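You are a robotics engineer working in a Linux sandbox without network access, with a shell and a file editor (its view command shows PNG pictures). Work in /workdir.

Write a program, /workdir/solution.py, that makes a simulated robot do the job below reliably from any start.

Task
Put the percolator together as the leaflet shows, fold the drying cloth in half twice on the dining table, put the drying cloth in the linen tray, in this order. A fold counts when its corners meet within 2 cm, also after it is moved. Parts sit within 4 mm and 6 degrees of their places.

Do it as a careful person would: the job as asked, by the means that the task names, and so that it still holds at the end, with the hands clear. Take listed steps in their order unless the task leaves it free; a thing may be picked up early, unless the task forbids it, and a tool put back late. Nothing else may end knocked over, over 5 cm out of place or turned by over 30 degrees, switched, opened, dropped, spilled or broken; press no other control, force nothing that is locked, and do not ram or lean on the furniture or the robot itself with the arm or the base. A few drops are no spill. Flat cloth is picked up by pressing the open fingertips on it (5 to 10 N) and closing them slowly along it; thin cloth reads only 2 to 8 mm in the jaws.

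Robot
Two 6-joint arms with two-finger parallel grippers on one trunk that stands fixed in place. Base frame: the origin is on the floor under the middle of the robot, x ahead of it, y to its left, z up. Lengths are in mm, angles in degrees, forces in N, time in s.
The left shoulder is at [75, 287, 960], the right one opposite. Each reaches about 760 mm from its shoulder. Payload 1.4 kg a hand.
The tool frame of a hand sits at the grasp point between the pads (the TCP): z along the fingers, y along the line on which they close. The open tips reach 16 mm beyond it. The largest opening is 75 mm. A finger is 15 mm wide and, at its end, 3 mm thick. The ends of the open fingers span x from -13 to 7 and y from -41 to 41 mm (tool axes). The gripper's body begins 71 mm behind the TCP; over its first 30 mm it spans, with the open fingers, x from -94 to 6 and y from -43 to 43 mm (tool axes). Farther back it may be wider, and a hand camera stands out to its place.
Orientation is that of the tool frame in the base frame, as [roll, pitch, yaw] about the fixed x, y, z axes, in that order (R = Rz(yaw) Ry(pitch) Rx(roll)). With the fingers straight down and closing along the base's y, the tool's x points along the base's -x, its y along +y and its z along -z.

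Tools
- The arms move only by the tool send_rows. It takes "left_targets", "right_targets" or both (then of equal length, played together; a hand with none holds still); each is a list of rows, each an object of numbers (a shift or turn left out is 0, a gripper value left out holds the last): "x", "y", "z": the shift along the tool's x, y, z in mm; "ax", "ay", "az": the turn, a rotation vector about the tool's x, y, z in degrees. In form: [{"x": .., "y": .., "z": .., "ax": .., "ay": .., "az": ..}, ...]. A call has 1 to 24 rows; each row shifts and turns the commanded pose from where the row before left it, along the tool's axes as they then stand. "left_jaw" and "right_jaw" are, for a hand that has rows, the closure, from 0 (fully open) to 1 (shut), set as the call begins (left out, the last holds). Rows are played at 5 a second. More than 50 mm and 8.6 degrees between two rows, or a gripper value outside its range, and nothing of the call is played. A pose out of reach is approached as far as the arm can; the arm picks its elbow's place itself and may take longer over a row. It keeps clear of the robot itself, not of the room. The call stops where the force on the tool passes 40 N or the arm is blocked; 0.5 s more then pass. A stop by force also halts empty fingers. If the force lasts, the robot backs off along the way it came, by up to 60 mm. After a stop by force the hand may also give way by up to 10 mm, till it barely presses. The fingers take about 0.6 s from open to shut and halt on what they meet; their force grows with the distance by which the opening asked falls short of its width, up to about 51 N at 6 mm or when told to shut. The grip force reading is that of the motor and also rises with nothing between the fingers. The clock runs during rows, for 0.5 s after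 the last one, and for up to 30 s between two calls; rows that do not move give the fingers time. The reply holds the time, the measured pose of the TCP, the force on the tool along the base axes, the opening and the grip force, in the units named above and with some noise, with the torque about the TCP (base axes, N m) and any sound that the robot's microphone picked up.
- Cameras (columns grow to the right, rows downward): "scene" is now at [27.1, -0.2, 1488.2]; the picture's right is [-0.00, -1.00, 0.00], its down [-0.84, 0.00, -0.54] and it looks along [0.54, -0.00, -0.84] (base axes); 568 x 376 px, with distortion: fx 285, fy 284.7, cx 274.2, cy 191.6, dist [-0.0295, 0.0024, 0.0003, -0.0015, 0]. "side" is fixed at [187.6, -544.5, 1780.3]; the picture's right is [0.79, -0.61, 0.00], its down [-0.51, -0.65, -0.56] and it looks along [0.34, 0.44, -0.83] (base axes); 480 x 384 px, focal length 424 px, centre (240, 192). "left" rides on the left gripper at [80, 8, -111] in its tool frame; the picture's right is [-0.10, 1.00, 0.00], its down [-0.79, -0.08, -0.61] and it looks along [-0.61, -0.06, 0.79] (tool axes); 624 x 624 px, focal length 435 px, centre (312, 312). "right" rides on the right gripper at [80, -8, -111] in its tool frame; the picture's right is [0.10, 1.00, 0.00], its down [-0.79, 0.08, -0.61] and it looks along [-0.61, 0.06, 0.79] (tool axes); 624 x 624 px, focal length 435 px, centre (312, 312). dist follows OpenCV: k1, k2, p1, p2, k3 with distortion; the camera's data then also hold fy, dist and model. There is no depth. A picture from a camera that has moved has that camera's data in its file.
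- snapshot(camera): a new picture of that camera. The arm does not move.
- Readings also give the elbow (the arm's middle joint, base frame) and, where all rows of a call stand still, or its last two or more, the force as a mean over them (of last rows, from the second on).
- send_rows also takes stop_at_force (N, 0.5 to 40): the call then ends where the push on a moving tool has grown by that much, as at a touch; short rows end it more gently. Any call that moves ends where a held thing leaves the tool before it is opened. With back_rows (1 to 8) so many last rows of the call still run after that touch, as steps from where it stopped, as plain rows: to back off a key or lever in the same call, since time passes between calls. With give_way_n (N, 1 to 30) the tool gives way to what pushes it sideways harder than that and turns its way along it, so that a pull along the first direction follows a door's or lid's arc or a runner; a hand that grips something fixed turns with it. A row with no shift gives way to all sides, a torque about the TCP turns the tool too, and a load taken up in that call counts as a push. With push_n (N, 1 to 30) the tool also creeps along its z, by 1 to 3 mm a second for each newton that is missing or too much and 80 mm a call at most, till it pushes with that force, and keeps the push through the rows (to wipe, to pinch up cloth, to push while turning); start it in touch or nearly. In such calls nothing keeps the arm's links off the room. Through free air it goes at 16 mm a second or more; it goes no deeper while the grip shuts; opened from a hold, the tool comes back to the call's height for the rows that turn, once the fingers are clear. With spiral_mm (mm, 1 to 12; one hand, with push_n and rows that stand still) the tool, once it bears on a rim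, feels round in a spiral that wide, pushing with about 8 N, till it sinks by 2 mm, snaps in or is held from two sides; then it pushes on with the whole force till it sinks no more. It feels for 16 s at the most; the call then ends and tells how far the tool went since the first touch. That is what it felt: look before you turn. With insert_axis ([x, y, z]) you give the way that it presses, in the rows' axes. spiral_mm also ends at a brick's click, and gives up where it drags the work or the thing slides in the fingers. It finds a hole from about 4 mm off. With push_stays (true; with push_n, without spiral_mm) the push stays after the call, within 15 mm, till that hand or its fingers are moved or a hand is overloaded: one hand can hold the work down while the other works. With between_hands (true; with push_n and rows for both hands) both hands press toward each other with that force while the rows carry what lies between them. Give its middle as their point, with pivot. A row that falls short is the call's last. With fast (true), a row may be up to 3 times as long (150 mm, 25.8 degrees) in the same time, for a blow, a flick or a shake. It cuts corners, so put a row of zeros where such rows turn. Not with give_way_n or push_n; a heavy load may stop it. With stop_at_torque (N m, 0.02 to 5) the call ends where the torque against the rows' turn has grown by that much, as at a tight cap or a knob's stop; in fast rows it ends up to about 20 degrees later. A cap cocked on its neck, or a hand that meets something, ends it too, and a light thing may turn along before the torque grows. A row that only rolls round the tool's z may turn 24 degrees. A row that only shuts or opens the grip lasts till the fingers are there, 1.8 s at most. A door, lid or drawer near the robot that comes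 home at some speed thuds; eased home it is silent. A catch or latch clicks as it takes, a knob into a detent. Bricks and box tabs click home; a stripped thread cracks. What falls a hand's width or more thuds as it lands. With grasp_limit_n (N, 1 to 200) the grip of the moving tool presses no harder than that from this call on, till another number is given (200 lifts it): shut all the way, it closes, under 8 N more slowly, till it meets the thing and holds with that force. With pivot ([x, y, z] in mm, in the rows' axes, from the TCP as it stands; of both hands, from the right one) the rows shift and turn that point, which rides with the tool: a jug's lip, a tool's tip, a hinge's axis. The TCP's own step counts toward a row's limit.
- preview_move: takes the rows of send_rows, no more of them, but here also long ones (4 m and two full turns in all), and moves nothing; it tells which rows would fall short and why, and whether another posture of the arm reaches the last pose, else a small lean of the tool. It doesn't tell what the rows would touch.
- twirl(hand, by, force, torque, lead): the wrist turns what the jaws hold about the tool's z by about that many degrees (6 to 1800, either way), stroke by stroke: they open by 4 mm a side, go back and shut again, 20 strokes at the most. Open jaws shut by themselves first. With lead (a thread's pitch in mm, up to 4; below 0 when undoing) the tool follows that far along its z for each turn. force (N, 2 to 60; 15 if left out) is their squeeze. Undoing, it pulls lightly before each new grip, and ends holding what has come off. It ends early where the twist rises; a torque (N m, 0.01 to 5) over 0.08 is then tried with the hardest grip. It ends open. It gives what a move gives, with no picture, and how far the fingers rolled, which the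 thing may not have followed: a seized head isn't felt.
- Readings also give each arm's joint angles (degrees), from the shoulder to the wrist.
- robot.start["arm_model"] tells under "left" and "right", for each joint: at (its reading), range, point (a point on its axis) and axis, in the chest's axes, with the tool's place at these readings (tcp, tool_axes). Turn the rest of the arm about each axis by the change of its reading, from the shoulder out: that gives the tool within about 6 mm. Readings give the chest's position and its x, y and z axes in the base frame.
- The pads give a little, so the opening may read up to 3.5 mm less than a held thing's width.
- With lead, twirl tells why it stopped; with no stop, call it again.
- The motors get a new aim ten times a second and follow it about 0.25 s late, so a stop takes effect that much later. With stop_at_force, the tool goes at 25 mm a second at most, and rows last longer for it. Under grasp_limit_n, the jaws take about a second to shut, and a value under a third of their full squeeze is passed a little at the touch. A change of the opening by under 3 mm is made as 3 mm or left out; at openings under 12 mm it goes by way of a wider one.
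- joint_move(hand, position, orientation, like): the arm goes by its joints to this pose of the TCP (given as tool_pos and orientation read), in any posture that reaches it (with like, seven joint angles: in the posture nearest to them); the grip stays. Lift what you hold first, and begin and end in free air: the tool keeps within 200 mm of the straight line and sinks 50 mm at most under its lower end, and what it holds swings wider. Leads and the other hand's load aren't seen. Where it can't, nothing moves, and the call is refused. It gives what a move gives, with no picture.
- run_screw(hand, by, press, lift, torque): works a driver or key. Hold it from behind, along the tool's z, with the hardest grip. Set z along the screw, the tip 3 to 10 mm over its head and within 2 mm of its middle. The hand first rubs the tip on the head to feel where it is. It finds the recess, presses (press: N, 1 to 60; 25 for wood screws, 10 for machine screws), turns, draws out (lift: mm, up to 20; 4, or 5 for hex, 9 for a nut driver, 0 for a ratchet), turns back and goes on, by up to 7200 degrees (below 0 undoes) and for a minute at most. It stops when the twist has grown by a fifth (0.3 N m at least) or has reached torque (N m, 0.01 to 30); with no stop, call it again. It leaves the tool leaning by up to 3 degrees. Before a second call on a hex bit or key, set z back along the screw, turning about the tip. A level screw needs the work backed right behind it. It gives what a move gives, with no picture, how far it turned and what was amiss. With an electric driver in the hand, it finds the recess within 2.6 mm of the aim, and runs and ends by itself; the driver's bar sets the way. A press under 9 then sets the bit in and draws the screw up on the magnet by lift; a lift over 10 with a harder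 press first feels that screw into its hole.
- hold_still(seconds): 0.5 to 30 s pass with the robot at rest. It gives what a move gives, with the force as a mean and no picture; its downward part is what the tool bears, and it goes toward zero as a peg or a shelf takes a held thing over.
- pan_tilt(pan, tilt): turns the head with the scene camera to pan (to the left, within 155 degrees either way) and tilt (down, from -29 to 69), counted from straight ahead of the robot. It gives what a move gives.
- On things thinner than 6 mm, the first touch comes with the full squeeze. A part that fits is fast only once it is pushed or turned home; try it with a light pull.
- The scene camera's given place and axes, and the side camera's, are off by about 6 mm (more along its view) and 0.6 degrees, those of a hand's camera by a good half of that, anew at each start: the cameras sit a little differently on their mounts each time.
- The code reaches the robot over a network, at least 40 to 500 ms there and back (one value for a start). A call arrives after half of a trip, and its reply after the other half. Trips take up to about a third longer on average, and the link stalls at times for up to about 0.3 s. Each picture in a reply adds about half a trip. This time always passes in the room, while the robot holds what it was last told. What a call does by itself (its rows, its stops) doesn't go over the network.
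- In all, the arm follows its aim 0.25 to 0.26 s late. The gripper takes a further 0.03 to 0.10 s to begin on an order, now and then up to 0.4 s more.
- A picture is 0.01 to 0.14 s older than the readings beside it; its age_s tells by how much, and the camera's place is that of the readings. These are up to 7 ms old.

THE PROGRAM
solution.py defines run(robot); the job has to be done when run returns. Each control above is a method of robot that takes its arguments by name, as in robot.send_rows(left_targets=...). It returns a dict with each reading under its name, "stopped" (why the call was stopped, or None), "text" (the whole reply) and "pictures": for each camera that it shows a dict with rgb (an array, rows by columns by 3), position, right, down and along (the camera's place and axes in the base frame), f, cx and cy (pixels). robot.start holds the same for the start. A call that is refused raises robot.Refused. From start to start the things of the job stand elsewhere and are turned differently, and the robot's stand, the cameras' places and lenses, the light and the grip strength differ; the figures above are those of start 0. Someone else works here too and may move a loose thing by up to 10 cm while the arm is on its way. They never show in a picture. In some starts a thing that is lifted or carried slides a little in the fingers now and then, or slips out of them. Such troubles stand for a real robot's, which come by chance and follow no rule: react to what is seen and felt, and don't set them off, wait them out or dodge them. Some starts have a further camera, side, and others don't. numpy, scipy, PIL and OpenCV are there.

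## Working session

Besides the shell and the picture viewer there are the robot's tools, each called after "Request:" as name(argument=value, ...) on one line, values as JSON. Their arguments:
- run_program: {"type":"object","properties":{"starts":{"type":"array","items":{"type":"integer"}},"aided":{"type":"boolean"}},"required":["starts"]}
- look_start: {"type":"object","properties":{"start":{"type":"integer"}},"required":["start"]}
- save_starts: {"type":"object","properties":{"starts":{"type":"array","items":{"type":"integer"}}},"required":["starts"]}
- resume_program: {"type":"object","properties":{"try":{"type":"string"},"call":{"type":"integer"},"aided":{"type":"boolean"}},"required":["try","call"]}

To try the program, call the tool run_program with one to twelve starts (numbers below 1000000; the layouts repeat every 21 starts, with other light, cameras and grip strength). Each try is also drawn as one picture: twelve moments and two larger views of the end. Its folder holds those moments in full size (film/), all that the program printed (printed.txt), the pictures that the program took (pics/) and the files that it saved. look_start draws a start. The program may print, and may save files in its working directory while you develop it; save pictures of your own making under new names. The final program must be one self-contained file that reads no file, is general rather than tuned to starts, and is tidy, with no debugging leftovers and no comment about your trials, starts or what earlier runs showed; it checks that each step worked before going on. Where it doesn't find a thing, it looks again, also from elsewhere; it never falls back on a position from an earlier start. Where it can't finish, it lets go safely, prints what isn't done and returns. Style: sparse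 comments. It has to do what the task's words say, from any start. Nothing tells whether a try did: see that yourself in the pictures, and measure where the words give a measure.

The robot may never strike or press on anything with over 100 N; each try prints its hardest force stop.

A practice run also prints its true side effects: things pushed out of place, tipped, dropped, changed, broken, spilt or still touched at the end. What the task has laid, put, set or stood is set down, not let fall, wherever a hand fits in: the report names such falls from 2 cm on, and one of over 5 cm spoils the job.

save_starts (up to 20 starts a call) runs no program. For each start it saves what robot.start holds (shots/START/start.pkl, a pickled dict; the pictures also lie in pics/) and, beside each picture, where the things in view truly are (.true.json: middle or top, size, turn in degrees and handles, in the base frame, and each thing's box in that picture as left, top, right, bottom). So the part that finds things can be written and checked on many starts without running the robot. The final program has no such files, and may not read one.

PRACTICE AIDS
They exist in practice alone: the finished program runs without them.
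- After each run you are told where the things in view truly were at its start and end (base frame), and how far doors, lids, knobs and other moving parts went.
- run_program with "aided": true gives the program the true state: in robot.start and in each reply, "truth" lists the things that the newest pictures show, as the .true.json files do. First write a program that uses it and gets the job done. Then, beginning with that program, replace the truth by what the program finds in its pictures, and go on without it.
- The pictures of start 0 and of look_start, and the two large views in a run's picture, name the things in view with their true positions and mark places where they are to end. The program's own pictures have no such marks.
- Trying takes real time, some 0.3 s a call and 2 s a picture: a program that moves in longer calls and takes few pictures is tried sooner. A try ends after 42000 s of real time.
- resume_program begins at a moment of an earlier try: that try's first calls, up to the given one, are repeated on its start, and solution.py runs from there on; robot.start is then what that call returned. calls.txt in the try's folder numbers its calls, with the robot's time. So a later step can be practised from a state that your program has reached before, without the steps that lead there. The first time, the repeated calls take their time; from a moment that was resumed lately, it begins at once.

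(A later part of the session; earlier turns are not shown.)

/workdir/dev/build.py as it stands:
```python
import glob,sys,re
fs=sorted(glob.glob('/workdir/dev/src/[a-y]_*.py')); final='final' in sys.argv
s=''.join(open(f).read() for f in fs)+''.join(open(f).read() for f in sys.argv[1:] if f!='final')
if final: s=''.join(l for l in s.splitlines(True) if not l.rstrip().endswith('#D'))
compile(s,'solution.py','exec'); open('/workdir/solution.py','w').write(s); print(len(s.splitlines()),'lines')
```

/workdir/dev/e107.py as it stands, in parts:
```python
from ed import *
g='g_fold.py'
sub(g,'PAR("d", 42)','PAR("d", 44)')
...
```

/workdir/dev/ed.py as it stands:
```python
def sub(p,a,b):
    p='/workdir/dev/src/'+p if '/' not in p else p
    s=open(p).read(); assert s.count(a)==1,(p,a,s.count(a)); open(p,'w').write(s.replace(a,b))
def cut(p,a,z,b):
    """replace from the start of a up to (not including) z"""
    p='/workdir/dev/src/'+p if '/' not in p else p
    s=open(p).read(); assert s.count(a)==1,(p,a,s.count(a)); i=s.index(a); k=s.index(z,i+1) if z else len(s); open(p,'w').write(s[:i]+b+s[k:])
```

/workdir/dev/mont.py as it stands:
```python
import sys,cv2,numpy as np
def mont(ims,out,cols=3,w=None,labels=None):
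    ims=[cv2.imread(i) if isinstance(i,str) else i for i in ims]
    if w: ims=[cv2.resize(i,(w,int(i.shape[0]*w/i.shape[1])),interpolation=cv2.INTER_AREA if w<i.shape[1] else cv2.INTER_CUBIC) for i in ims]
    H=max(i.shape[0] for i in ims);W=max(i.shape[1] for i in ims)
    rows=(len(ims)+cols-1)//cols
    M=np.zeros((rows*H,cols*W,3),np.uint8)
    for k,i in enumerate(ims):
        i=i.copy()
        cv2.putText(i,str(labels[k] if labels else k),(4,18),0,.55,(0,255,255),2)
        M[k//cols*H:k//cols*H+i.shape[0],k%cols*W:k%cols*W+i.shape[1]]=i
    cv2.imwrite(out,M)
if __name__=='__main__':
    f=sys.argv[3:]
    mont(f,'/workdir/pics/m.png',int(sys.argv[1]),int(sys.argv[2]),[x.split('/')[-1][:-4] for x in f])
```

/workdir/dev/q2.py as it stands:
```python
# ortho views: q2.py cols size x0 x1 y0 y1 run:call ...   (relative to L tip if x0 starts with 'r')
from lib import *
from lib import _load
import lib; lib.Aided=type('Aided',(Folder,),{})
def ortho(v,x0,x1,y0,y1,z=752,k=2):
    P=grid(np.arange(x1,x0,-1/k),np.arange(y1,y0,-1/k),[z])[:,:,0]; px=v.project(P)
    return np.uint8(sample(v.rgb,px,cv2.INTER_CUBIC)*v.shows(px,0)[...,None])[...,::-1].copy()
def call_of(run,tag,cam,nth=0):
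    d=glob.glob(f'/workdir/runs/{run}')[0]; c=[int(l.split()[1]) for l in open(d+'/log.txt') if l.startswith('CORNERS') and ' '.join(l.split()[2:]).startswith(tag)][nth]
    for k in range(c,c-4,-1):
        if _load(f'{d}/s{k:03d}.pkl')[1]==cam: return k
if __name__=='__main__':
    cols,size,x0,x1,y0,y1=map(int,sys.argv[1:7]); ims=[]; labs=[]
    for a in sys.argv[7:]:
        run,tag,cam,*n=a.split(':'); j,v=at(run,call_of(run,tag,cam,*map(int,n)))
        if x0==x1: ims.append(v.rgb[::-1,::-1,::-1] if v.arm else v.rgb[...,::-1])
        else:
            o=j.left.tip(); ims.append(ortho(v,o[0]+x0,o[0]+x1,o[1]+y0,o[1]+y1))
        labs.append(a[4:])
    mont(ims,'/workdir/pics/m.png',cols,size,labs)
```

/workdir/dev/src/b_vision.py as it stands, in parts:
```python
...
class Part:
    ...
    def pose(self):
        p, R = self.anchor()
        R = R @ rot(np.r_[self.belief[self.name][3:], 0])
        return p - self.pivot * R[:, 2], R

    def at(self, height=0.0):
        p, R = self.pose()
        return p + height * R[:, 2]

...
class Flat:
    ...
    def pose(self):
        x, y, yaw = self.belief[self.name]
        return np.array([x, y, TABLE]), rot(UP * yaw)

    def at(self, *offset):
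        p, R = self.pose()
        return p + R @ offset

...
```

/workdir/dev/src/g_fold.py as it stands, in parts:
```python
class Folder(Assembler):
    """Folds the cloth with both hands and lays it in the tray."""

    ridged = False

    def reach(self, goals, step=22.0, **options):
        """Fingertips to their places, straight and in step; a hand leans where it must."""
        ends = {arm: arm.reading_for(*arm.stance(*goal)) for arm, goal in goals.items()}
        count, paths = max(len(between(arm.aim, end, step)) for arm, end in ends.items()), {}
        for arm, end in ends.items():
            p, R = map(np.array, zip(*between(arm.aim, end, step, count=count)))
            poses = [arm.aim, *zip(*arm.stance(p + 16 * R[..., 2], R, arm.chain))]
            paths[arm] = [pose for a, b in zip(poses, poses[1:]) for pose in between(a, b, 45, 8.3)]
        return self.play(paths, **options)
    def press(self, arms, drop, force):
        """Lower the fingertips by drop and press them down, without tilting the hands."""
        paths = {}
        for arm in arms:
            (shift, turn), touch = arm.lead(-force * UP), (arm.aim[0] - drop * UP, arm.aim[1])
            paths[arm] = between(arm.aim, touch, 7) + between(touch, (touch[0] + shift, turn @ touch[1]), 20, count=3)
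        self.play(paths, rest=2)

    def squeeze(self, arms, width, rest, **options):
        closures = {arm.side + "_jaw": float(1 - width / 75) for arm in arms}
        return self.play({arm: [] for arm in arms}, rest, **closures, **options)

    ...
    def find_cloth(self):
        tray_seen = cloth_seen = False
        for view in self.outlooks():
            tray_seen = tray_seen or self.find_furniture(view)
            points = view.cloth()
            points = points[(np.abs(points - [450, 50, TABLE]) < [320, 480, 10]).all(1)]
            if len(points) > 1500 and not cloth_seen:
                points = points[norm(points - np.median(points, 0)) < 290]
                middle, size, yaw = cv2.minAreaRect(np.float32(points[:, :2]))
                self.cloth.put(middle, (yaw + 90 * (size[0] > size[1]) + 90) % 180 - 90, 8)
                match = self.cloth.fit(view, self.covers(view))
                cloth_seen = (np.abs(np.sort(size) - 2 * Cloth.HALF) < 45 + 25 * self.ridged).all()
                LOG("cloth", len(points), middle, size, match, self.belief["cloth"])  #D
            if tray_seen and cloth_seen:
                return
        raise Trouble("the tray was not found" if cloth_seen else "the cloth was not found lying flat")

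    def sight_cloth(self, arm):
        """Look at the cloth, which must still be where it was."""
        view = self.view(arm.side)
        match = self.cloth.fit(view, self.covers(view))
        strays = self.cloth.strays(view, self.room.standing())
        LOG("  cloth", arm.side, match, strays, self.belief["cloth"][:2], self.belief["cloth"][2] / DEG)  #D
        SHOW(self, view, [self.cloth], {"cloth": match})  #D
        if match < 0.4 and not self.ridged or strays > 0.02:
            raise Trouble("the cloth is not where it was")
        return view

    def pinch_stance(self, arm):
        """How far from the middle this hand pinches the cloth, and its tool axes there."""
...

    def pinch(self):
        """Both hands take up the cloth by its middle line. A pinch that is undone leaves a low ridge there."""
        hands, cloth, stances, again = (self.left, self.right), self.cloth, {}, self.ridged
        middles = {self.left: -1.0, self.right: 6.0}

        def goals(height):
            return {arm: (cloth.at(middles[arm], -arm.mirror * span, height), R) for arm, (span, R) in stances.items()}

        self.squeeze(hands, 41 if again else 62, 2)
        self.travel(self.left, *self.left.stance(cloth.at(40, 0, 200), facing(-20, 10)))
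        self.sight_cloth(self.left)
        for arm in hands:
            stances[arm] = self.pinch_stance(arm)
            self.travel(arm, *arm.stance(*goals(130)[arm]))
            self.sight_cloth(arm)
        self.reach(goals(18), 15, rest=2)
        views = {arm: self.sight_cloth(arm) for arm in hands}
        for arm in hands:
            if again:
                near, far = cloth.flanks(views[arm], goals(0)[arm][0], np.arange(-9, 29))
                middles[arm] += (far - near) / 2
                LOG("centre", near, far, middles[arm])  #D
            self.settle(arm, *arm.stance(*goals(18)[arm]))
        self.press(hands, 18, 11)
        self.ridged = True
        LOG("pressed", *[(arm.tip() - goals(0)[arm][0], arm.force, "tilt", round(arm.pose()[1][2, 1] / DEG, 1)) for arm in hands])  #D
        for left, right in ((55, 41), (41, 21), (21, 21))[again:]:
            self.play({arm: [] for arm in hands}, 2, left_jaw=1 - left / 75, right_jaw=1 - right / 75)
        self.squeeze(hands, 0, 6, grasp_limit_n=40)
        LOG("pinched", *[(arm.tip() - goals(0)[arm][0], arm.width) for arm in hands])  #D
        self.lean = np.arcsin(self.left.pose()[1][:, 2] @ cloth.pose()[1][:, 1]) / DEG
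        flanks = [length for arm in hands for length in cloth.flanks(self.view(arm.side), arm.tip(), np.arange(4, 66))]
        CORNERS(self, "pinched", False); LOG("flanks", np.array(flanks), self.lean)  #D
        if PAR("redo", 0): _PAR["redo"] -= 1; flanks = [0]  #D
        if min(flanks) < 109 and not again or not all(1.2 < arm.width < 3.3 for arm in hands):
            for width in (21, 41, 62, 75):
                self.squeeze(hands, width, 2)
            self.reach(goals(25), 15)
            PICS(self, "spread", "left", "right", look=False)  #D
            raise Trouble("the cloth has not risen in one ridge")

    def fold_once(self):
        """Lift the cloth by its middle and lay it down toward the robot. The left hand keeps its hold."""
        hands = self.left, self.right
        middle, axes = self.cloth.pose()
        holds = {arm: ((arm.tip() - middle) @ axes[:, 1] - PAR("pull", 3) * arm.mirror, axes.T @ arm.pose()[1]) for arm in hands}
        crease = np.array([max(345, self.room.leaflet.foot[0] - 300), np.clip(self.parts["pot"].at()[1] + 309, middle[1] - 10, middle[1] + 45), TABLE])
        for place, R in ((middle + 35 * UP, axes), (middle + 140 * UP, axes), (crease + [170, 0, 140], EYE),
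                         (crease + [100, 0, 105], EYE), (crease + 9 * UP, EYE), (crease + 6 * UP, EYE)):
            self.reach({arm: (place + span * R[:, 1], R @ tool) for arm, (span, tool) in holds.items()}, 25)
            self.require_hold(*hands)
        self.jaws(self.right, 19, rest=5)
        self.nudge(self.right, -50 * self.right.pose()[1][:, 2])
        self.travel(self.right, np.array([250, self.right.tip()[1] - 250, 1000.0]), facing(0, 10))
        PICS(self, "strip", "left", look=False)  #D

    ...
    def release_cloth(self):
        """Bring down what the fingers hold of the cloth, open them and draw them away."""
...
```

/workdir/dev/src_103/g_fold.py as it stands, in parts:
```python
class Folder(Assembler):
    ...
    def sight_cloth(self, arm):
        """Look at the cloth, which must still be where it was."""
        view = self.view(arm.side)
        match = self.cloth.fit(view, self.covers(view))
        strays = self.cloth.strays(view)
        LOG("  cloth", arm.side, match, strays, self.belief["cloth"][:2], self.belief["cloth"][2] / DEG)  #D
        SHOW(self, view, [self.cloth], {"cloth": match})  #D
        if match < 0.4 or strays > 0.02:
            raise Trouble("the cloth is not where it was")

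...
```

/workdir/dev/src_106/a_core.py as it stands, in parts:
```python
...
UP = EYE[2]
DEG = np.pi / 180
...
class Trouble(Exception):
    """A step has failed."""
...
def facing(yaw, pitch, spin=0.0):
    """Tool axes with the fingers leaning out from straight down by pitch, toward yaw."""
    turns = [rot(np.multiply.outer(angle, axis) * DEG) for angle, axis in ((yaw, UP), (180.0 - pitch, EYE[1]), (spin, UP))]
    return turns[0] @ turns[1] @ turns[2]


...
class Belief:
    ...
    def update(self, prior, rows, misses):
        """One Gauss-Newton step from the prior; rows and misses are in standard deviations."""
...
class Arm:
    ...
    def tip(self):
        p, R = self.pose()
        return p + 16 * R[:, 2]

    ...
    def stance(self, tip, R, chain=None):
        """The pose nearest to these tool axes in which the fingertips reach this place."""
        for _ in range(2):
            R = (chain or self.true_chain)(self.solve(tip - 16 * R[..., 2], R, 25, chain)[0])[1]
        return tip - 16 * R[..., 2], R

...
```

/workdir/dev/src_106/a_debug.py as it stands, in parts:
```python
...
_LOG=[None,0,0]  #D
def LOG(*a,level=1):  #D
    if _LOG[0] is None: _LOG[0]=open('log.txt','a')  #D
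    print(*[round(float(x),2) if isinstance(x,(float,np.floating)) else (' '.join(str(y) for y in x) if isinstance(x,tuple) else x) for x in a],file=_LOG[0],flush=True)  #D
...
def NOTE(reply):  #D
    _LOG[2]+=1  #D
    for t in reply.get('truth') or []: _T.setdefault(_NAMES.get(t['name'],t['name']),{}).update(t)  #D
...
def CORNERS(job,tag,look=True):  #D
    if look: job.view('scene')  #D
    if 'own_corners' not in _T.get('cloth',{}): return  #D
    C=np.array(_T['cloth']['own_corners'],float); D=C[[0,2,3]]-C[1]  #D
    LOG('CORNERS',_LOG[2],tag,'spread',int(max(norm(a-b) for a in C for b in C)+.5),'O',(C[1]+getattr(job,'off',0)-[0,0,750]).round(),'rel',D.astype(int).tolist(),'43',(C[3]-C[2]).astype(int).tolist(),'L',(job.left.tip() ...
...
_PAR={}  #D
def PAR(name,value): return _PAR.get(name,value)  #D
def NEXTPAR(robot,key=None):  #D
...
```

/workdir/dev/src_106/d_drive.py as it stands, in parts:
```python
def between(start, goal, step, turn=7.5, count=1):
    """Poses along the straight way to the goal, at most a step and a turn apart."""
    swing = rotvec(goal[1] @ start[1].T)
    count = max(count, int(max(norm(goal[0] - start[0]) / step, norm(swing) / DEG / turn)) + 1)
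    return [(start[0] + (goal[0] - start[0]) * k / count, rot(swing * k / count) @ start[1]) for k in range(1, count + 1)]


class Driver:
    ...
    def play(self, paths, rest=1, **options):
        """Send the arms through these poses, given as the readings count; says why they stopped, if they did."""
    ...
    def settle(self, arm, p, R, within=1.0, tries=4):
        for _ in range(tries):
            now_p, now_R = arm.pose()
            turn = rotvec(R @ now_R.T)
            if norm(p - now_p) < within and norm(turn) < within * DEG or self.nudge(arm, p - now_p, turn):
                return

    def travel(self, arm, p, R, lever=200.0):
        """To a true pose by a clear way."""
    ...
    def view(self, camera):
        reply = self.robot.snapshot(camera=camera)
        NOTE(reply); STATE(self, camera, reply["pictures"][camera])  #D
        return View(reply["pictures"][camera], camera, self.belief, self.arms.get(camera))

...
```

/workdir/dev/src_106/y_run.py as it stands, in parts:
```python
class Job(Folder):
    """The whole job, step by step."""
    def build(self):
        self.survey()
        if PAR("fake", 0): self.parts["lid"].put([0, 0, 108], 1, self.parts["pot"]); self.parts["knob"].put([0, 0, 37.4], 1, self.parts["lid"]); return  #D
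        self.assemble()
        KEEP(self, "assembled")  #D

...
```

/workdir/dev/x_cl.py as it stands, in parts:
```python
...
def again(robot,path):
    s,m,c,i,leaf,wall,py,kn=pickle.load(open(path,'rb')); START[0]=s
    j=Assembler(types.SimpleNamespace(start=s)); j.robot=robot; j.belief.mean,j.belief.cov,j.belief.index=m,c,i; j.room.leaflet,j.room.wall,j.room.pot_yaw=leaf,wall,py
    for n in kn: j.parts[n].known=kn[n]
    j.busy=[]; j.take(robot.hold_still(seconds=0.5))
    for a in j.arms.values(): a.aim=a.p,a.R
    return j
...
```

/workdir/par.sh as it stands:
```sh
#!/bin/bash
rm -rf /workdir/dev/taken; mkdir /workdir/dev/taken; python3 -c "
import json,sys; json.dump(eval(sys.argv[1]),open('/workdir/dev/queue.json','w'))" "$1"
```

```bash
cd /workdir && for s in 126 128; do echo == $s; grep -n -A28 "KEEP cup" runs/111_start$s/log.txt | head -42 | cut -c1-190; done; grep -l "held thing left" runs/*/log.txt | wc -l; grep -H "right hand): the held thing left" runs/*/log.txt | grep STOP | cut -c1-90
```

```text
== 126
204:KEEP cup call 111
205-plan 15.0 0.0 1.5
206-   t 144.4 r [ 542.5 -251.8  939.6] [-1.2 -0.7  3.3] [-1.3  0.3 -0.5] 74.9
207-route 0 0 2.3 [20. 20.]
208-   t 146.8 r [ 309.5 -328.3  836.7] [-0.3 -0.   3.2] [0.3 0.1 0. ] 74.9
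209-  v114 right pot:1.00 lid:0.91 cup:0.91 plate:0.91 knob:0.94
210-   t 148.7 r [ 311.4 -329.3  809.4] [ 0.8 -0.7  2. ] [ 0.6  0.3 -0.2] 74.9
211-  v116 right pot:1.00 lid:0.95 cup:0.92 plate:0.97 knob:0.89
212-   t 150.3 r [ 311.5 -329.8  794.5] [ 0.9 -1.3  3. ] [0.  1.4 0.3] 74.9
213-  v118 right pot:1.00 lid:0.97 cup:0.91 plate:0.98 knob:0.95
214-   t 151.7 r [ 310.  -328.7  791.1] [ 0.2 -1.3  2.4] [-0.6 -0.1  0.6] 74.9
215-miss [-0.68 -0.3  -0.42]
216-   t 154.7 r [ 309.9 -328.8  790.3] [ 0.1 -1.3  1.6] [-1.3  0.5  0.7] 57.2
217-width 57.2 23.8
218-   t 156.1 r [ 305.9 -327.7  816. ] [-4.  -0.3 -2.4] [-0.7 -0.7 -0.8] 57.2
219-  v122 right pot:1.00 cup:0.93
220-   off [-236.2   -78.84] 25.48 tilt [0.75 0.03] F -0.8 hand [ 4.77 -0.15  0.22] [-0.16 -0.  ]
221-route 4 0 3.5 [20. 20.]
222-STOP stopped in row 4 (right hand): the held thing left the tool; the commanded pose is now the measured one
223-   t 158.2 r [ 342.5 -326.   900.4] [0. 0. 0.] [ 0.  -0.3  0. ] 32.5
224-TROUBLE the right arm was stopped on its way: stopped in row 4 (right hand): the held thing left the tool; the commanded pose is now the measured one
225-   t 159.4 r [ 342.4 -325.4  929.2] [-0.4  0.5 -0.8] [-0.6  0.3 -0.6] 1.6
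226:KEEP cup call 124
227-route 0 0 76.3 [20. 20.]
228-   t 160.7 r [ 315.8 -321.8  935.6] [1.6 1.8 0.5] [0.5 0.5 0.2] 0.0
229-  v126 right pot:0.97 lid:0.73 plate:0.94 knob:1.00
230-route 0 0 77.1 [20. 20.]
231-   t 163.7 r [ 321.5 -348.1  935.3] [-0.1 -0.6  0.2] [-0.8  0.1 -0.3] 0.0
232-  v128 right pot:0.88 lid:0.91 plate:0.95 knob:0.93
233-route 0 0 77.4 [20. 20.]
234-   t 168.0 r [ 325.6 -302.8  934.4] [-0.2 -1.3 -0.6] [-0.2  0.9  0.7] 0.0
235-  v130 right pot:0.95 lid:0.89 plate:0.98 knob:0.98
236-route 0 0 118.0 [20. 20.]
237-   t 171.0 r [ 189.2 -520.6 1019.6] [-0.8 -0.6 -0.4] [-0.7  0.5 -0.7] 0.0
238-leaflet [693.  36. 750.] 4 0.87
239-tray [538. 439. 750.] -8 0.7 [0. 0. 0.]
240-tray fit {'tray': 0.5916648} [538.64 434.6   -0.14] 
241-    candidate cup [ 482. -228.] 0.58 0.46
242-    candidate cup [ 694. -104.] 0.52 0.38
243-  v132 scene 
244-route 0 0 77.4 [20. 20.]
245-   t 176.0 r [ 587.9 -380.3  937.3] [-1.2 -3.4  2.4] [-0.5 -0.4 -0.2] 0.0
== 128
308:KEEP cup call 166
309-plan 5.0 0.0 3.27
310-   t 233.1 r [ 450.7 -266.5  934.1] [-0.7 -0.5 -0.4] [-1.3  0.   0.7] 74.8
311-route 0 0 6.5 [20. 20.]
312-   t 235.9 r [ 234.7 -425.8  833.3] [ 2.8  0.4 -0.6] [1.5 0.  0.6] 74.8
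313-  v169 right lid:0.86 cup:0.94 knob:0.84
314-   t 238.1 r [ 234.3 -425.8  810. ] [2.  0.2 2. ] [-0.9 -1.1  0.3] 74.8
315-  v171 right lid:0.84 cup:0.92 knob:0.78
316-   t 240.0 r [ 234.8 -426.8  793.9] [ 2.5 -1.   1.9] [-0.5  0.3  0.4] 74.8
317-  v173 right cup:0.92 knob:0.81
318-   t 241.8 r [ 232.1 -426.   792.1] [ 2.  -1.   1.7] [-0.2 -0.1  0.2] 74.8
319-miss [-0.18 -0.34  0.2 ]
320-   t 245.1 r [ 231.  -425.2  791.3] [ 0.9 -0.2  0.9] [0.7 0.2 1.4] 57.0
321-width 57.0 22.0
322-   t 246.7 r [ 230.  -424.7  819.9] [ 0.   0.5 -0.4] [-0.5 -0.2 -1.2] 57.0
323-  v177 right cup:0.96
324-   off [-227.3  -160.42] 28.69 tilt [ 0.34 -0.  ] F -1.2 hand [ 2.84 -0.18  0.35] [-0.28 -0.08]
325-route 0 2 3.1 [20. 20.]
326-STOP stopped in row 7 (right hand): the held thing left the tool; the commanded pose is now the measured one
327-   t 249.4 r [ 346.8 -378.9  899.3] [0. 0. 0.] [2.  0.  0.3] 43.5
328-TROUBLE the right arm was stopped on its way: stopped in row 7 (right hand): the held thing left the tool; the commanded pose is now the measured one
329-   t 251.1 r [ 345.5 -379.2  928.9] [-1.4 -0.2 -1.1] [-1.5  0.2 -0.3] 10.2
330:KEEP cup call 179
331-route 0 0 88.9 [20. 20.]
332-   t 252.6 r [ 317.9 -371.4  934.4] [-0.2 -0.1 -0.6] [1.3 0.2 0.4] 0.0
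333-    candidate cup [ 374. -292.] 0.64 0.13
334-  v181 right pot:0.85 lid:0.75
335-route 0 0 89.3 [20. 20.]
336-   t 256.1 r [ 320.9 -395.7  934.8] [-0.2  0.4 -0.2] [ 0.6 -1.   0.9] 0.0
337-    candidate cup [ 382. -308.] 0.61 0.23
338-  v183 right pot:0.58 lid:0.87 plate:0.85 knob:0.82
339-route 0 0 81.5 [20. 20.]
340-   t 261.0 r [ 333.1 -351.5  934.9] [-0.2  0.1 -0.1] [-0.9 -0.4  0.8] 0.0
341-  v185 right pot:0.91 lid:0.82
342-route 0 0 81.3 [20. 20.]
343-   t 264.2 r [ 186.7 -520.7 1016.9] [-3.3 -0.7 -3. ] [-0.3  0.5  0.4] 0.0
344-leaflet [588.  30. 750.] 4 0.89
345-tray [421. 418. 750.] -10 0.89 [-0.93 -0.67  0.  ]
346-tray fit {'tray': 0.64140016} [421.76 418.92  -0.16] [417.0, 411.0, 0.0] tilt 0
347-    candidate cup [ 378. -296.] 0.55 0.5
348-    candidate cup [ 390. -252.] 0.46 0.4
349-    candidate cup [ 590. -108.] 0.43 0.57
33
runs/091_start7/log.txt:STOP stopped in row 4 (right hand): the held thing left the tool; 
runs/091_start8/log.txt:STOP stopped in row 4 (right hand): the held thing left the tool; 
runs/091_start8/log.txt:STOP stopped in row 4 (right hand): the held thing left the tool; 
runs/092_start31/log.txt:STOP stopped in row 4 (right hand): the held thing left the tool;
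runs/100_start104/log.txt:STOP stopped in row 1 (right hand): the held thing left the tool
runs/100_start88/log.txt:STOP stopped in row 1 (right hand): the held thing left the tool;
runs/100_start93/log.txt:STOP stopped in row 1 (right hand): the held thing left the tool;
runs/100_start97/log.txt:STOP stopped in row 2 (right hand): the held thing left the tool;
runs/100_start99/log.txt:STOP stopped in row 2 (right hand): the held thing left the tool;
runs/103_start100/log.txt:STOP stopped in row 2 (right hand): the held thing left the tool
runs/103_start102/log.txt:STOP stopped in row 2 (right hand): the held thing left the tool
runs/103_start103/log.txt:STOP stopped in row 1 (right hand): the held thing left the tool
runs/103_start103/log.txt:STOP stopped in row 2 (right hand): the held thing left the tool
runs/103_start120/log.txt:STOP stopped in row 1 (right hand): the held thing left the tool
runs/111_start126/log.txt:STOP stopped in row 4 (right hand): the held thing left the tool
runs/111_start128/log.txt:STOP stopped in row 7 (right hand): the held thing left the tool
```

View /workdir/runs/111_start128/film.png

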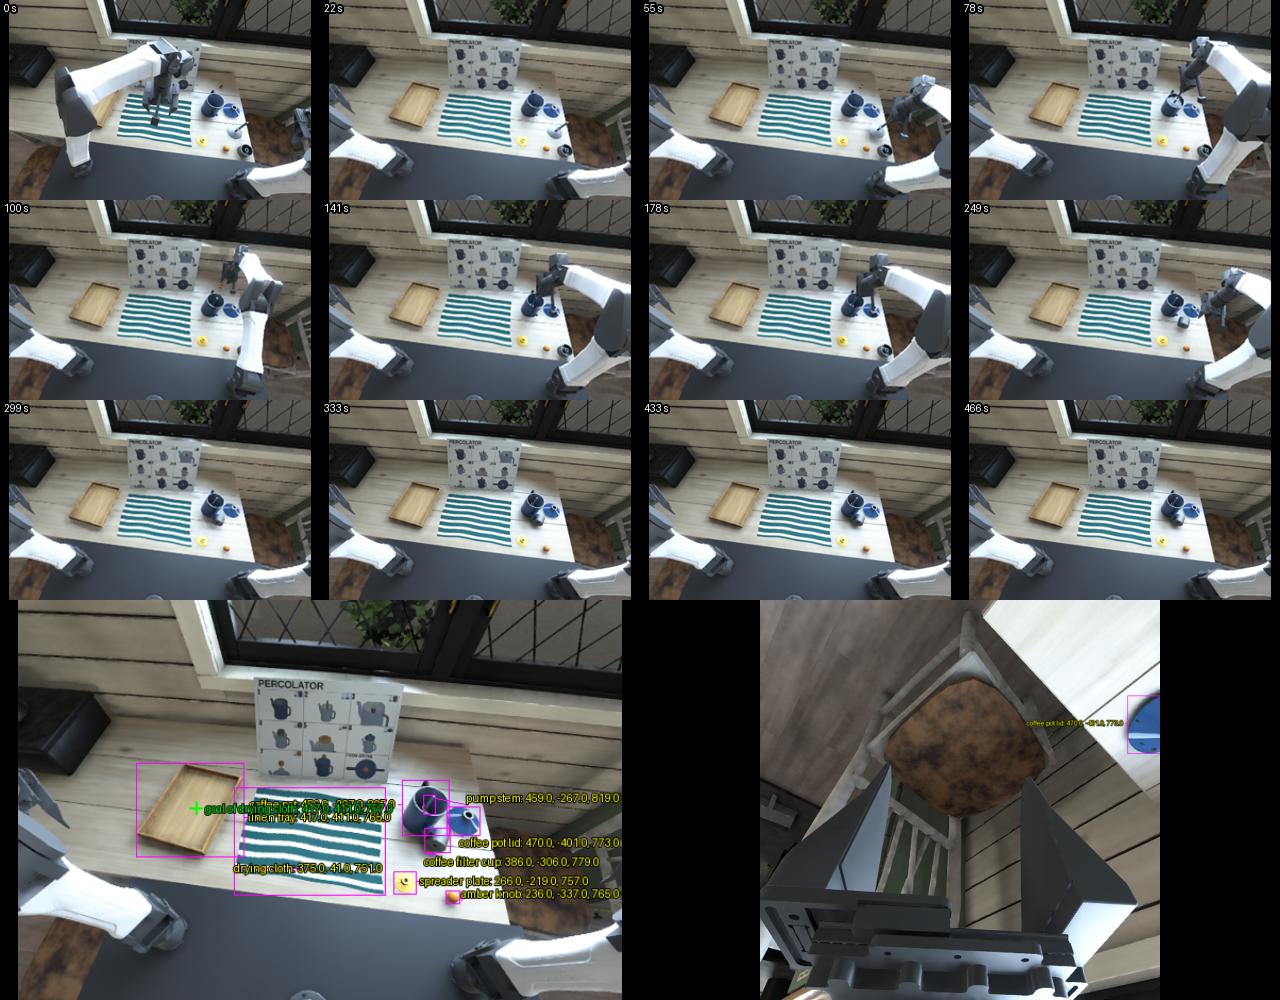

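```bash
cd /workdir && grep -l "SEATED stem" runs/*/log.txt | wc -l; for d in runs/10[3-6]_* runs/111_*; do if grep -q "^flanks" $d/log.txt; then echo "$(basename $d) $(grep -E '^pinch (left|right)|^pressed|^flanks' $d/log.txt | head -4 | sed -E 's/pinch //; s/pressed //; s/  */ /g; s/([0-9]\.[0-9])[0-9]/\1/g; s/\.0 / /g' | tr '\n' '|' | cut -c1-230)"; fi; done; cat dev/q5.py
```

```text
40
104_start102 left 156 0 0 44.6 0.0|right 156 0 0 14.3 0.0|[-3.1 2.1 -2.8] [-1.3 0.5 9. ] tilt 1.3 [-0.1 0.7 -0.4] [-0.4 0.9 11.8] tilt 0.4|flanks [120 113.9 119.4 116.5] 0.2|
104_start103 left 156 0 -5 31.5 2.5|right 156 0 0 14.4 0.0|[-0.8 2.1 -2. ] [-1.1 1.1 12.8] tilt 0.2 [ 0.3 0.9 -0.9] [ 1.2 0.5 10.6] tilt 0.2|flanks [120.6 116.3 119.4 116.5] -5.8|
104_start118 left 156 0 -10 25.5 5.0|right 156 0 -10 19.1 5.0|[ 0.1 1.8 -0.7] [-0.3 0.5 12.6] tilt 0.1 [0 0.7 1.2] [ 1.8 0.3 12.4] tilt -0.1|flanks [120.3 116.6 119.8 116.1] -10.2|
105_start102 left 156 0 0 44.8 0.0|right 156 0 0 14.3 0.0|[-3.3 1.5 -2.9] [-0.9 0.5 9.6] tilt 1 [-1.1 -0.3 -0.1] [ 1.7 1. 12.3] tilt 0.1|flanks [120.3 114.6 118.7 116.2] 0.4|
105_start103 left 156 0 -5 31.6 2.5|right 156 0 0 14.4 0.0|[-1.7 2.2 -1.7] [ 0.2 1.2 10.7] tilt 0.4 [ 0. 1.5 -0.8] [-1.7 0.4 10.8] tilt 0.4|flanks [121.3 115.6 119.4 116.5] -4.9|
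105_start118 left 156 0 -10 25.5 5.0|right 156 0 -10 19 5.0|[ 0.4 1.7 -1.0] [-1.7 1.1 12.7] tilt 0.4 [0.6 1.4 1.1] [ 0. 1.1 12.1] tilt 0.2|flanks [121 115.9 122.2 109.7] -10.1|
106_start102 left 156 0 0 44.6 0.0|right 156 0 0 13.8 0.0|[-1.9 2.3 -3.3] [-0.4 0.2 10.5] tilt 0.5 [ 0.5 0.3 -0.2] [-0.6 1.2 12. ] tilt 0.3|flanks [120.5 114.5 118.8 116.1] -0.1|
106_start103 left 156 0 -5 31.7 2.5|right 156 0 0 14.5 0.0|[-1.3 1.8 -1.4] [-2. 1.3 12.1] tilt 0.2 [ 0.8 1.3 -1.2] [-1.4 0. 10.5] tilt 0.5|flanks [120.8 116.1 118.7 116.3 ] -4.6|
106_start114 left 156 0 0 25.4 0.0|right 156 0 -10 12.1 5.0|[-1.6 1.8 -2.3] [-1.4 0.7 11.1] tilt 0.6 [-0.1 2.8 0.0] [ 1.7 0.9 13. ] tilt 0.3|flanks [112.2 115.7 118.6 115.4 ] -0.1|
106_start115 left 156 0 0 50 0.0|right 156 0 -10 17.2 5.0|[-0.1 0.8 -2.2] [ 0.1 0.5 11.1] tilt 0.6 [-0.4 -0 0.1] [-0.3 0.8 12.8] tilt 0.5|flanks [121.1 113.8 120.8 112.1] -0.5|
106_start118 left 156 0 -15 16.1 7.5|right 156 0 -10 19.1 5.0|[ 0 2.4 -0.4] [-1. 1.1 13.4] tilt 0.3 [-0.5 -0.7 1.2] [-0.5 1. 12.9] tilt 0.3|flanks [101.1 117.8 123.2 100.7] -16.2|
106_start119 left 156 0 0 34.4 0.0|right 156 0 -10 17.1 5.0|left 156 0 0 32.5 0.0|right 156 0 -5 11.6 4.1|
106_start121 left 156 0 0 38.3 0.0|right 156 0 -10 13.9 5.0|[-1.2 0.9 -2.4] [-2.4 0.6 11.3] tilt 0.7 [-1.6 0.9 -0.0] [-0.9 0.1 12.1] tilt 0.3|flanks [120.4 114.5 117.7 116.2] 0.0|
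106_start90 left 156 0 0 42.4 0.0|right 156 0 -10 12.8 5.0|[ 0.9 0.8 -2.4] [ 0.2 -0.2 13. ] tilt 0.4 [1.2 3.4 1.8] [ 0.6 -0.2 11.6] tilt -0.3|flanks [120.1 113.8 119.5 132.4] -0.3|
111_start127 left 156 0 0 35.9 0.0|right 156 0 0 23.3 0.0|[-2.3 1.3 -2.1] [-2.4 0.8 11.8] tilt 0.6 [ 0.3 2.3 -1.2] [ 0.8 1.1 10.9] tilt 0.6|flanks [121.1 115.8 119.7 115.3 ] -0.3|
111_start129 left 156 0 0 50 0.0|right 156 0 -5 18.6 2.5|[-1.6 0.5 -1.8] [-1.2 1.7 11.8] tilt 0.3 [ 0.4 1.4 -0.5] [-0.4 0.1 10.3] tilt 0.1|flanks [120.6 115.3 120.4 111.5] -0.3|
111_start130 left 156 0 0 28.3 0.0|right 156 0 0 20.4 0.0|[-0.3 0.4 -2.1 ] [-0.8 0.6 11. ] tilt 0.5 [-0.5 0.1 -0.2] [ 2.4 0.9 11.7] tilt 0.1|flanks [120.6 113.3 98.9 104.0] -0.4|
111_start131 left 156 0 0 46.6 0.0|right 156 0 0 23.4 0.0|[-0.7 0.1 -1.7] [-0.9 0.6 11.2] tilt 0.4 [-0.4 -0. 0.9 ] [-0.2 0. 12.1] tilt 0.2|flanks [106.1 95.8 97.1 104.8] -1.3|
111_start133 left 156 0 0 48.6 0.0|right 156 0 0 15.8 0.0|[-0.8 0.1 -1.7] [-1.8 0.5 10.3] tilt 0.4 [ 0.3 0.6 -1.0] [ 1.2 -0.3 11.8] tilt 0.1|flanks [105.8 94.1 118.1 115.8] -1.0|
111_start134 left 156 0 0 50 0.0|right 156 0 -10 20.2 5.0|[-2.1 2.9 -0.8] [-1.5 1.5 10.5] tilt 0.3 [1.5 2.9 1.8] [ 0.7 0. 12.4] tilt -0.7|flanks [120.7 116.2 119.7 116.2] -0.2|
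# q5.py cols size run:tag:cam ... ; scene pictures are cropped round the left tip
from q2 import *
cols,size=map(int,sys.argv[1:3]); ims=[]; labs=[]
for a in sys.argv[3:]:
    run,tag,cam,*n=a.split(':'); j,v=at(run,call_of(run,tag,cam,*map(int,n)))
    if v.arm: im=v.rgb[::-1,::-1,::-1]
    else:
        P=(np.mean(j.T['cloth']['own_corners'],0)+j.left.tip())/2; c=v.project(P); h=170*v.f/norm(P-v.pose()[0])
        im=sample(v.rgb,c+grid(np.linspace(-h,h,size),np.linspace(-h,h,size))[...,::-1],cv2.INTER_CUBIC)[...,::-1].copy()
    ims.append(im); labs.append(a[4:])
mont(ims,'/workdir/pics/m.png',cols,size,labs)
```

```bash
cd /workdir/dev && cat q2.py | head -40; cat lib.py | head -60; grep -nE "flanks|CORNERS.*pinched|centre|^pinched" ../runs/111_start13[013]/log.txt | cut -c1-220; ls ../runs/111_start131/pics | head -100 | tail -30 | tr '\n' ' '
```

```text
# ortho views: q2.py cols size x0 x1 y0 y1 run:call ...   (relative to L tip if x0 starts with 'r')
from lib import *
from lib import _load
import lib; lib.Aided=type('Aided',(Folder,),{})
def ortho(v,x0,x1,y0,y1,z=752,k=2):
    P=grid(np.arange(x1,x0,-1/k),np.arange(y1,y0,-1/k),[z])[:,:,0]; px=v.project(P)
    return np.uint8(sample(v.rgb,px,cv2.INTER_CUBIC)*v.shows(px,0)[...,None])[...,::-1].copy()
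def call_of(run,tag,cam,nth=0):
    d=glob.glob(f'/workdir/runs/{run}')[0]; c=[int(l.split()[1]) for l in open(d+'/log.txt') if l.startswith('CORNERS') and ' '.join(l.split()[2:]).startswith(tag)][nth]
    for k in range(c,c-4,-1):
        if _load(f'{d}/s{k:03d}.pkl')[1]==cam: return k
if __name__=='__main__':
    cols,size,x0,x1,y0,y1=map(int,sys.argv[1:7]); ims=[]; labs=[]
    for a in sys.argv[7:]:
        run,tag,cam,*n=a.split(':'); j,v=at(run,call_of(run,tag,cam,*map(int,n)))
        if x0==x1: ims.append(v.rgb[::-1,::-1,::-1] if v.arm else v.rgb[...,::-1])
        else:
            o=j.left.tip(); ims.append(ortho(v,o[0]+x0,o[0]+x1,o[1]+y0,o[1]+y1))
        labs.append(a[4:])
    mont(ims,'/workdir/pics/m.png',cols,size,labs)
import glob,pickle,json,sys,time
for _f in sorted(glob.glob('/workdir/dev/src/[a-y]_*.py')): exec(compile(open(_f).read(),_f,'exec'))
sys.path.insert(0,'/workdir/dev')
from mont import mont
np.set_printoptions(suppress=True,precision=2,linewidth=170)
NAMES={'coffee pot':'pot','pump stem':'stem','copper spring':'spring','coffee filter cup':'cup','spreader plate':'plate','coffee pot lid':'lid','amber knob':'knob'}
def things(st):
    T={}
    for f in glob.glob(f'/workdir/shots/{st}/pics/*.true.json'):
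        for t in json.load(open(f))['things']: T[NAMES.get(t['name'],t['name'])]=t
    return T
def start(st): return pickle.load(open(f'/workdir/shots/{st}/start.pkl','rb'))
def draw(view,bodies,covers,k=1):
    im=cv2.resize(view.rgb[...,::-1],None,fx=k,fy=k,interpolation=cv2.INTER_CUBIC)
    for b in bodies:
        o=Outline(view,b,covers if b.name!='fingers' else [])
        if len(o.points):
            for x in o.projected()[0]: cv2.circle(im,tuple(np.int32(((x+.5)*k-.5)*16)),10,(0,0,255),-1,shift=4)
    return im
def at(run,call,cls=None):
    """state just before a snapshot was processed, and its view"""
    d=glob.glob(f'/workdir/runs/{run}')[0]; st,cam,pic,T=_load(f'{d}/s{call:03d}.pkl'); cls=cls or globals().get('Job') or globals().get('Folder') or Assembler; j=cls.__new__(cls); vars(j).update(st)
    for f in j.fingers.values(): f.__init__(f.arm)
    S=sorted(glob.glob(d+'/s[0-9]*.pkl')); P=[p for p in sorted(glob.glob(d+'/pics/*.png')) if '/000_' not in p][-len(S):]
    pic['rgb']=cv2.imread(P[S.index(f'{d}/s{call:03d}.pkl')])[...,::-1]; j.T=T
    return j,View(pic,cam,j.belief,j.arms.get(cam))
../runs/111_start130/log.txt:428:pinched [ 1.91 -1.62 -2.09] 2.1 [-0.02  0.37 -0.47] 2.4
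../runs/111_start130/log.txt:429:CORNERS 245 pinched spread 454 O [ 571. -166.    1.] rel [[-194, -8, 1], [11, 396, 0], [-230, 391, 0]] 43 [-241, -5, 0] L [454. 192.  -2.] 2.1 R [ 460. -117.   -1.] 2.4
../runs/111_start130/log.txt:430:flanks [120.66 113.34  98.96 104.04] -0.43
../runs/111_start130/log.txt:473:centre 121.5 139.5 8.0
../runs/111_start130/log.txt:478:centre 147.5 133.5 -1.0
../runs/111_start130/log.txt:486:pinched [-0.18  1.41 -1.39] 2.1 [-1.73 -1.37  0.09] 2.1
../runs/111_start130/log.txt:487:CORNERS 283 pinched spread 464 O [ 572. -158.    1.] rel [[-218, -11, 1], [-6, 402, 0], [-245, 388, 0]] 43 [-239, -14, 0] L [440. 192.  -1.] 2.1 R [ 442. -121.   -0.] 2.1
../runs/111_start130/log.txt:488:flanks [121.7  114.3  101.23 121.77] -0.27
../runs/111_start131/log.txt:473:pinched [-0.41 -3.23 -1.42] 2.6 [ 1.13 -0.13  0.98] 7.9
../runs/111_start131/log.txt:474:CORNERS 266 pinched spread 452 O [ 493. -122.    1.] rel [[-197, 7, 1], [25, 401, 0], [-172, 410, 0]] 43 [-197, 9, 0] L [420. 238.  -1.] 2.6 R [394. -70.   1.] 7.9
../runs/111_start131/log.txt:475:flanks [106.12  95.88  97.14 104.86] -1.35
../runs/111_start131/log.txt:517:centre 137.5 135.5 -2.0
../runs/111_start131/log.txt:522:centre 144.5 128.5 -2.0
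../runs/111_start131/log.txt:531:pinched [-3.43 -0.24 -0.61] 2.0 [-0.72 -0.57  1.12] 2.0
../runs/111_start131/log.txt:532:CORNERS 304 pinched spread 460 O [ 505. -119.    1.] rel [[-219, 21, 1], [46, 397, 0], [-183, 412, 0]] 43 [-229, 15, 0] L [379. 240.  -0.] 2.0 R [376. -73.   1.] 2.0
../runs/111_start131/log.txt:533:flanks [ 77.41 124.59 103.25 118.75] -0.23
../runs/111_start133/log.txt:374:pinched [ 1.27 -2.63 -1.57] 2.2 [-0.57 -0.74 -1.02] 2.2
../runs/111_start133/log.txt:375:CORNERS 213 pinched spread 460 O [ 539. -155.    1.] rel [[-240, -10, 0], [-29, 399, 0], [-221, 392, 0]] 43 [-192, -7, 0] L [420. 187.  -2.] 2.2 R [ 421. -122.   -1.] 2.2
../runs/111_start133/log.txt:376:flanks [105.81  94.19 118.18 115.82] -1.04
../runs/111_start133/log.txt:419:centre 145.5 123.5 -12.0
../runs/111_start133/log.txt:424:centre 143.5 130.5 -0.5
../runs/111_start133/log.txt:432:pinched [-0.41 -0.61 -1.7 ] 2.5 [ 0.06  0.91 -0.42] 2.2
../runs/111_start133/log.txt:433:CORNERS 251 pinched spread 465 O [ 536. -158.    1.] rel [[-236, -4, 0], [-4, 399, 0], [-217, 398, 1]] 43 [-213, -1, 1] L [383. 192.  -2.] 2.5 R [ 414. -117.   -0.] 2.2
../runs/111_start133/log.txt:434:flanks [ 74.79 144.21 116.87 116.13] -0.08
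089_right.json 089_right.png 092_right.json 092_right.png 095_scene.json 095_scene.png 097_right.json 097_right.png 101_right.json 101_right.png 103_right.json 103_right.png 105_right.json 105_right.png 111_right.json 111_right.png 114_right.json 114_right.png 116_right.json 116_right.png 118_right.json 118_right.png 121_right.json 121_right.png 123_right.json 123_right.png 125_right.json 125_right.png 128_right.json 128_right.png 
```

```bash
cd /workdir/dev && python3 q5.py 4 400 111_start127:pinched:left 111_start127:pinched:right 111_start130:pinched:left 111_start130:pinched:right 111_start131:pinched:left 111_start131:pinched:right 111_start133:pinched:left 111_start133:pinched:right 111_start130:pinched:right:1 111_start131:pinched:left:1 111_start131:pinched:right:1 111_start133:pinched:left:1
```

```text
(no output)
```

View /workdir/pics/m.png

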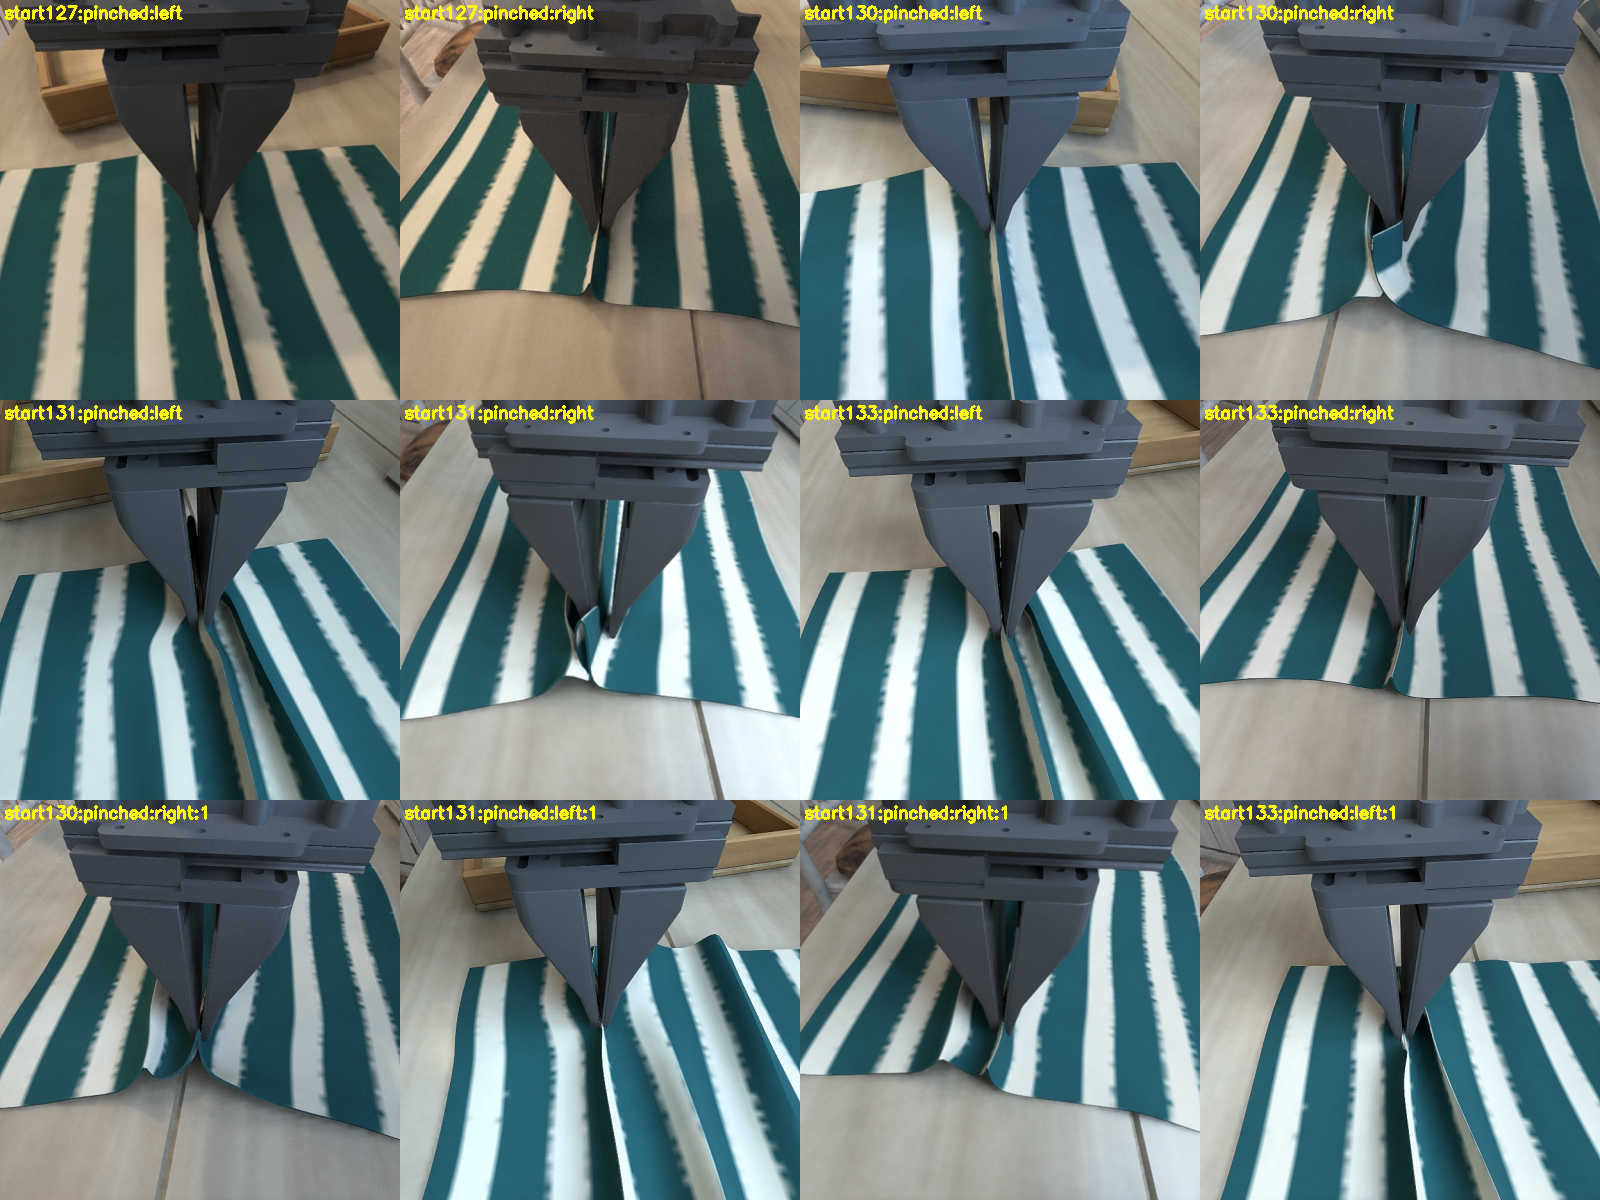

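```bash
cd /workdir/dev && cat > e112.py <<'EOF'
from ed import *
g='g_fold.py'
sub(g,'''    ridged = False

''','')
sub(g,'< 45 + 25 * self.ridged)','< 45)')
sub(g,'if match < 0.4 and not self.ridged or strays > 0.02:','if match < 0.4 or strays > 0.02:')
cut(g,'    def pinch(self):','    def fold_once(self):','''    def pinch(self):
        """Both hands take up the cloth by its middle line."""
        hands, cloth, stances = (self.left, self.right), self.cloth, {}

        def goals(height, ahead=None):
            return {arm: (cloth.at(ahead or PAR(arm.side, 2.5), -arm.mirror * span, height), R) for arm, (span, R) in stances.items()}

        self.squeeze(hands, PAR("w", 52), 2)
        self.travel(self.left, *self.left.stance(cloth.at(40, 0, 200), facing(-20, 10)))
        self.sight_cloth(self.left)
        for arm in hands:
            stances[arm] = self.pinch_stance(arm)
            self.travel(arm, *arm.stance(*goals(130)[arm]))
            self.sight_cloth(arm)
        self.reach(goals(18), 15, rest=2)
        for arm in hands:
            self.sight_cloth(arm)
        for arm in hands:
            self.settle(arm, *arm.stance(*goals(18)[arm]))
        self.press(hands, 18, PAR("f", 11))
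        LOG("pressed", *[((arm.tip() - cloth.at(0, -arm.mirror * stances[arm][0], 0)) @ cloth.pose()[1], arm.force[2], "tilt", round(arm.pose()[1][2, 1] / DEG, 1)) for arm in hands])  #D
        for left, right in PAR("steps", ((46, 36), (36, 21), (21, 21))):
            self.play({arm: [] for arm in hands}, 2, left_jaw=1 - left / 75, right_jaw=1 - right / 75)
        self.squeeze(hands, 0, 6, grasp_limit_n=40)
        LOG("pinched", *[(arm.tip() - goals(0)[arm][0], arm.width) for arm in hands])  #D
        self.lean = np.arcsin(self.left.pose()[1][:, 2] @ cloth.pose()[1][:, 1]) / DEG
        flanks = [length for arm in hands for length in cloth.flanks(self.view(arm.side), arm.tip(), np.arange(4, 66))]
        CORNERS(self, "pinched", False); LOG("flanks", np.array(flanks), self.lean)  #D
        if PAR("redo", 0): _PAR["redo"] -= 1; flanks = [0]  #D
        if min(flanks) < 109 or max(flanks) > 126 or not all(1.2 < arm.width < 3.3 for arm in hands):
            self.smooth(goals)
            raise Trouble("the cloth has not risen in one ridge")

    def smooth(self, goals):
        """Undo the pinches, and draw one half of the cloth outward till it lies flat again."""
        hands, side = (self.left, self.right), -1 if self.cloth.at(0, 0, 0)[0] > 400 else 1
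        for width in (21, 41, 62, 75):
            self.squeeze(hands, width, 2)
        self.reach(goals(55), 15)
        self.reach(goals(55, 90 * side), left_jaw=0.8, right_jaw=0.8)
        self.reach(goals(18, 90 * side), rest=2)
        self.press(hands, 18, 6)
        for shift, step in ((PAR("drag", 55) * side * self.cloth.pose()[1][:, 0], 8), (60 * UP, 20)):
            self.play({arm: between(arm.aim, (arm.aim[0] + shift, arm.aim[1]), step) for arm in hands})

''')
EOF
python3 e112.py && sed -n '/def fold_once/,/def turn/p' src/g_fold.py | head -8
cat > x38.py <<'EOF'


def run(robot):
    NOTE(robot.start); _LOG[2] = 0; NEXTPAR(robot)
    j=Job(robot); j.build(); base=dict(_PAR)
    for p in base['seq']:
        _PAR.clear(); _PAR.update(base); _PAR.update(p); _PAR['redo']=1; LOG('TEST',str(p))
        try:
            j.find_cloth(); CORNERS(j,'flat',False); j.pinch()
        except Trouble as e: LOG('TROUBLE',e); j.release_cloth()
    j.find_cloth(); CORNERS(j,'flat',False)
EOF
python3 build.py x38.py && cd .. && ./par.sh "{'all':{'fake':1},'*':[{'seq':[dict(left=a,right=b) for a,b in s]} for s in ([(2.5,2.5),(-1,6),(6,-1),(2.5,2.5)],[(2.5,2.5),(6,6),(-1,-1),(2.5,2.5)])]}"
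```

```text
    def fold_once(self):
        """Lift the cloth by its middle and lay it down toward the robot. The left hand keeps its hold."""
        hands = self.left, self.right
        middle, axes = self.cloth.pose()
        holds = {arm: ((arm.tip() - middle) @ axes[:, 1] - PAR("pull", 3) * arm.mirror, axes.T @ arm.pose()[1]) for arm in hands}
        crease = np.array([max(345, self.room.leaflet.foot[0] - 300), np.clip(self.parts["pot"].at()[1] + 309, middle[1] - 10, middle[1] + 45), TABLE])
        for place, R in ((middle + 35 * UP, axes), (middle + 140 * UP, axes), (crease + [170, 0, 140], EYE),
                         (crease + [100, 0, 105], EYE), (crease + 9 * UP, EYE), (crease + 6 * UP, EYE)):
2044 lines
```

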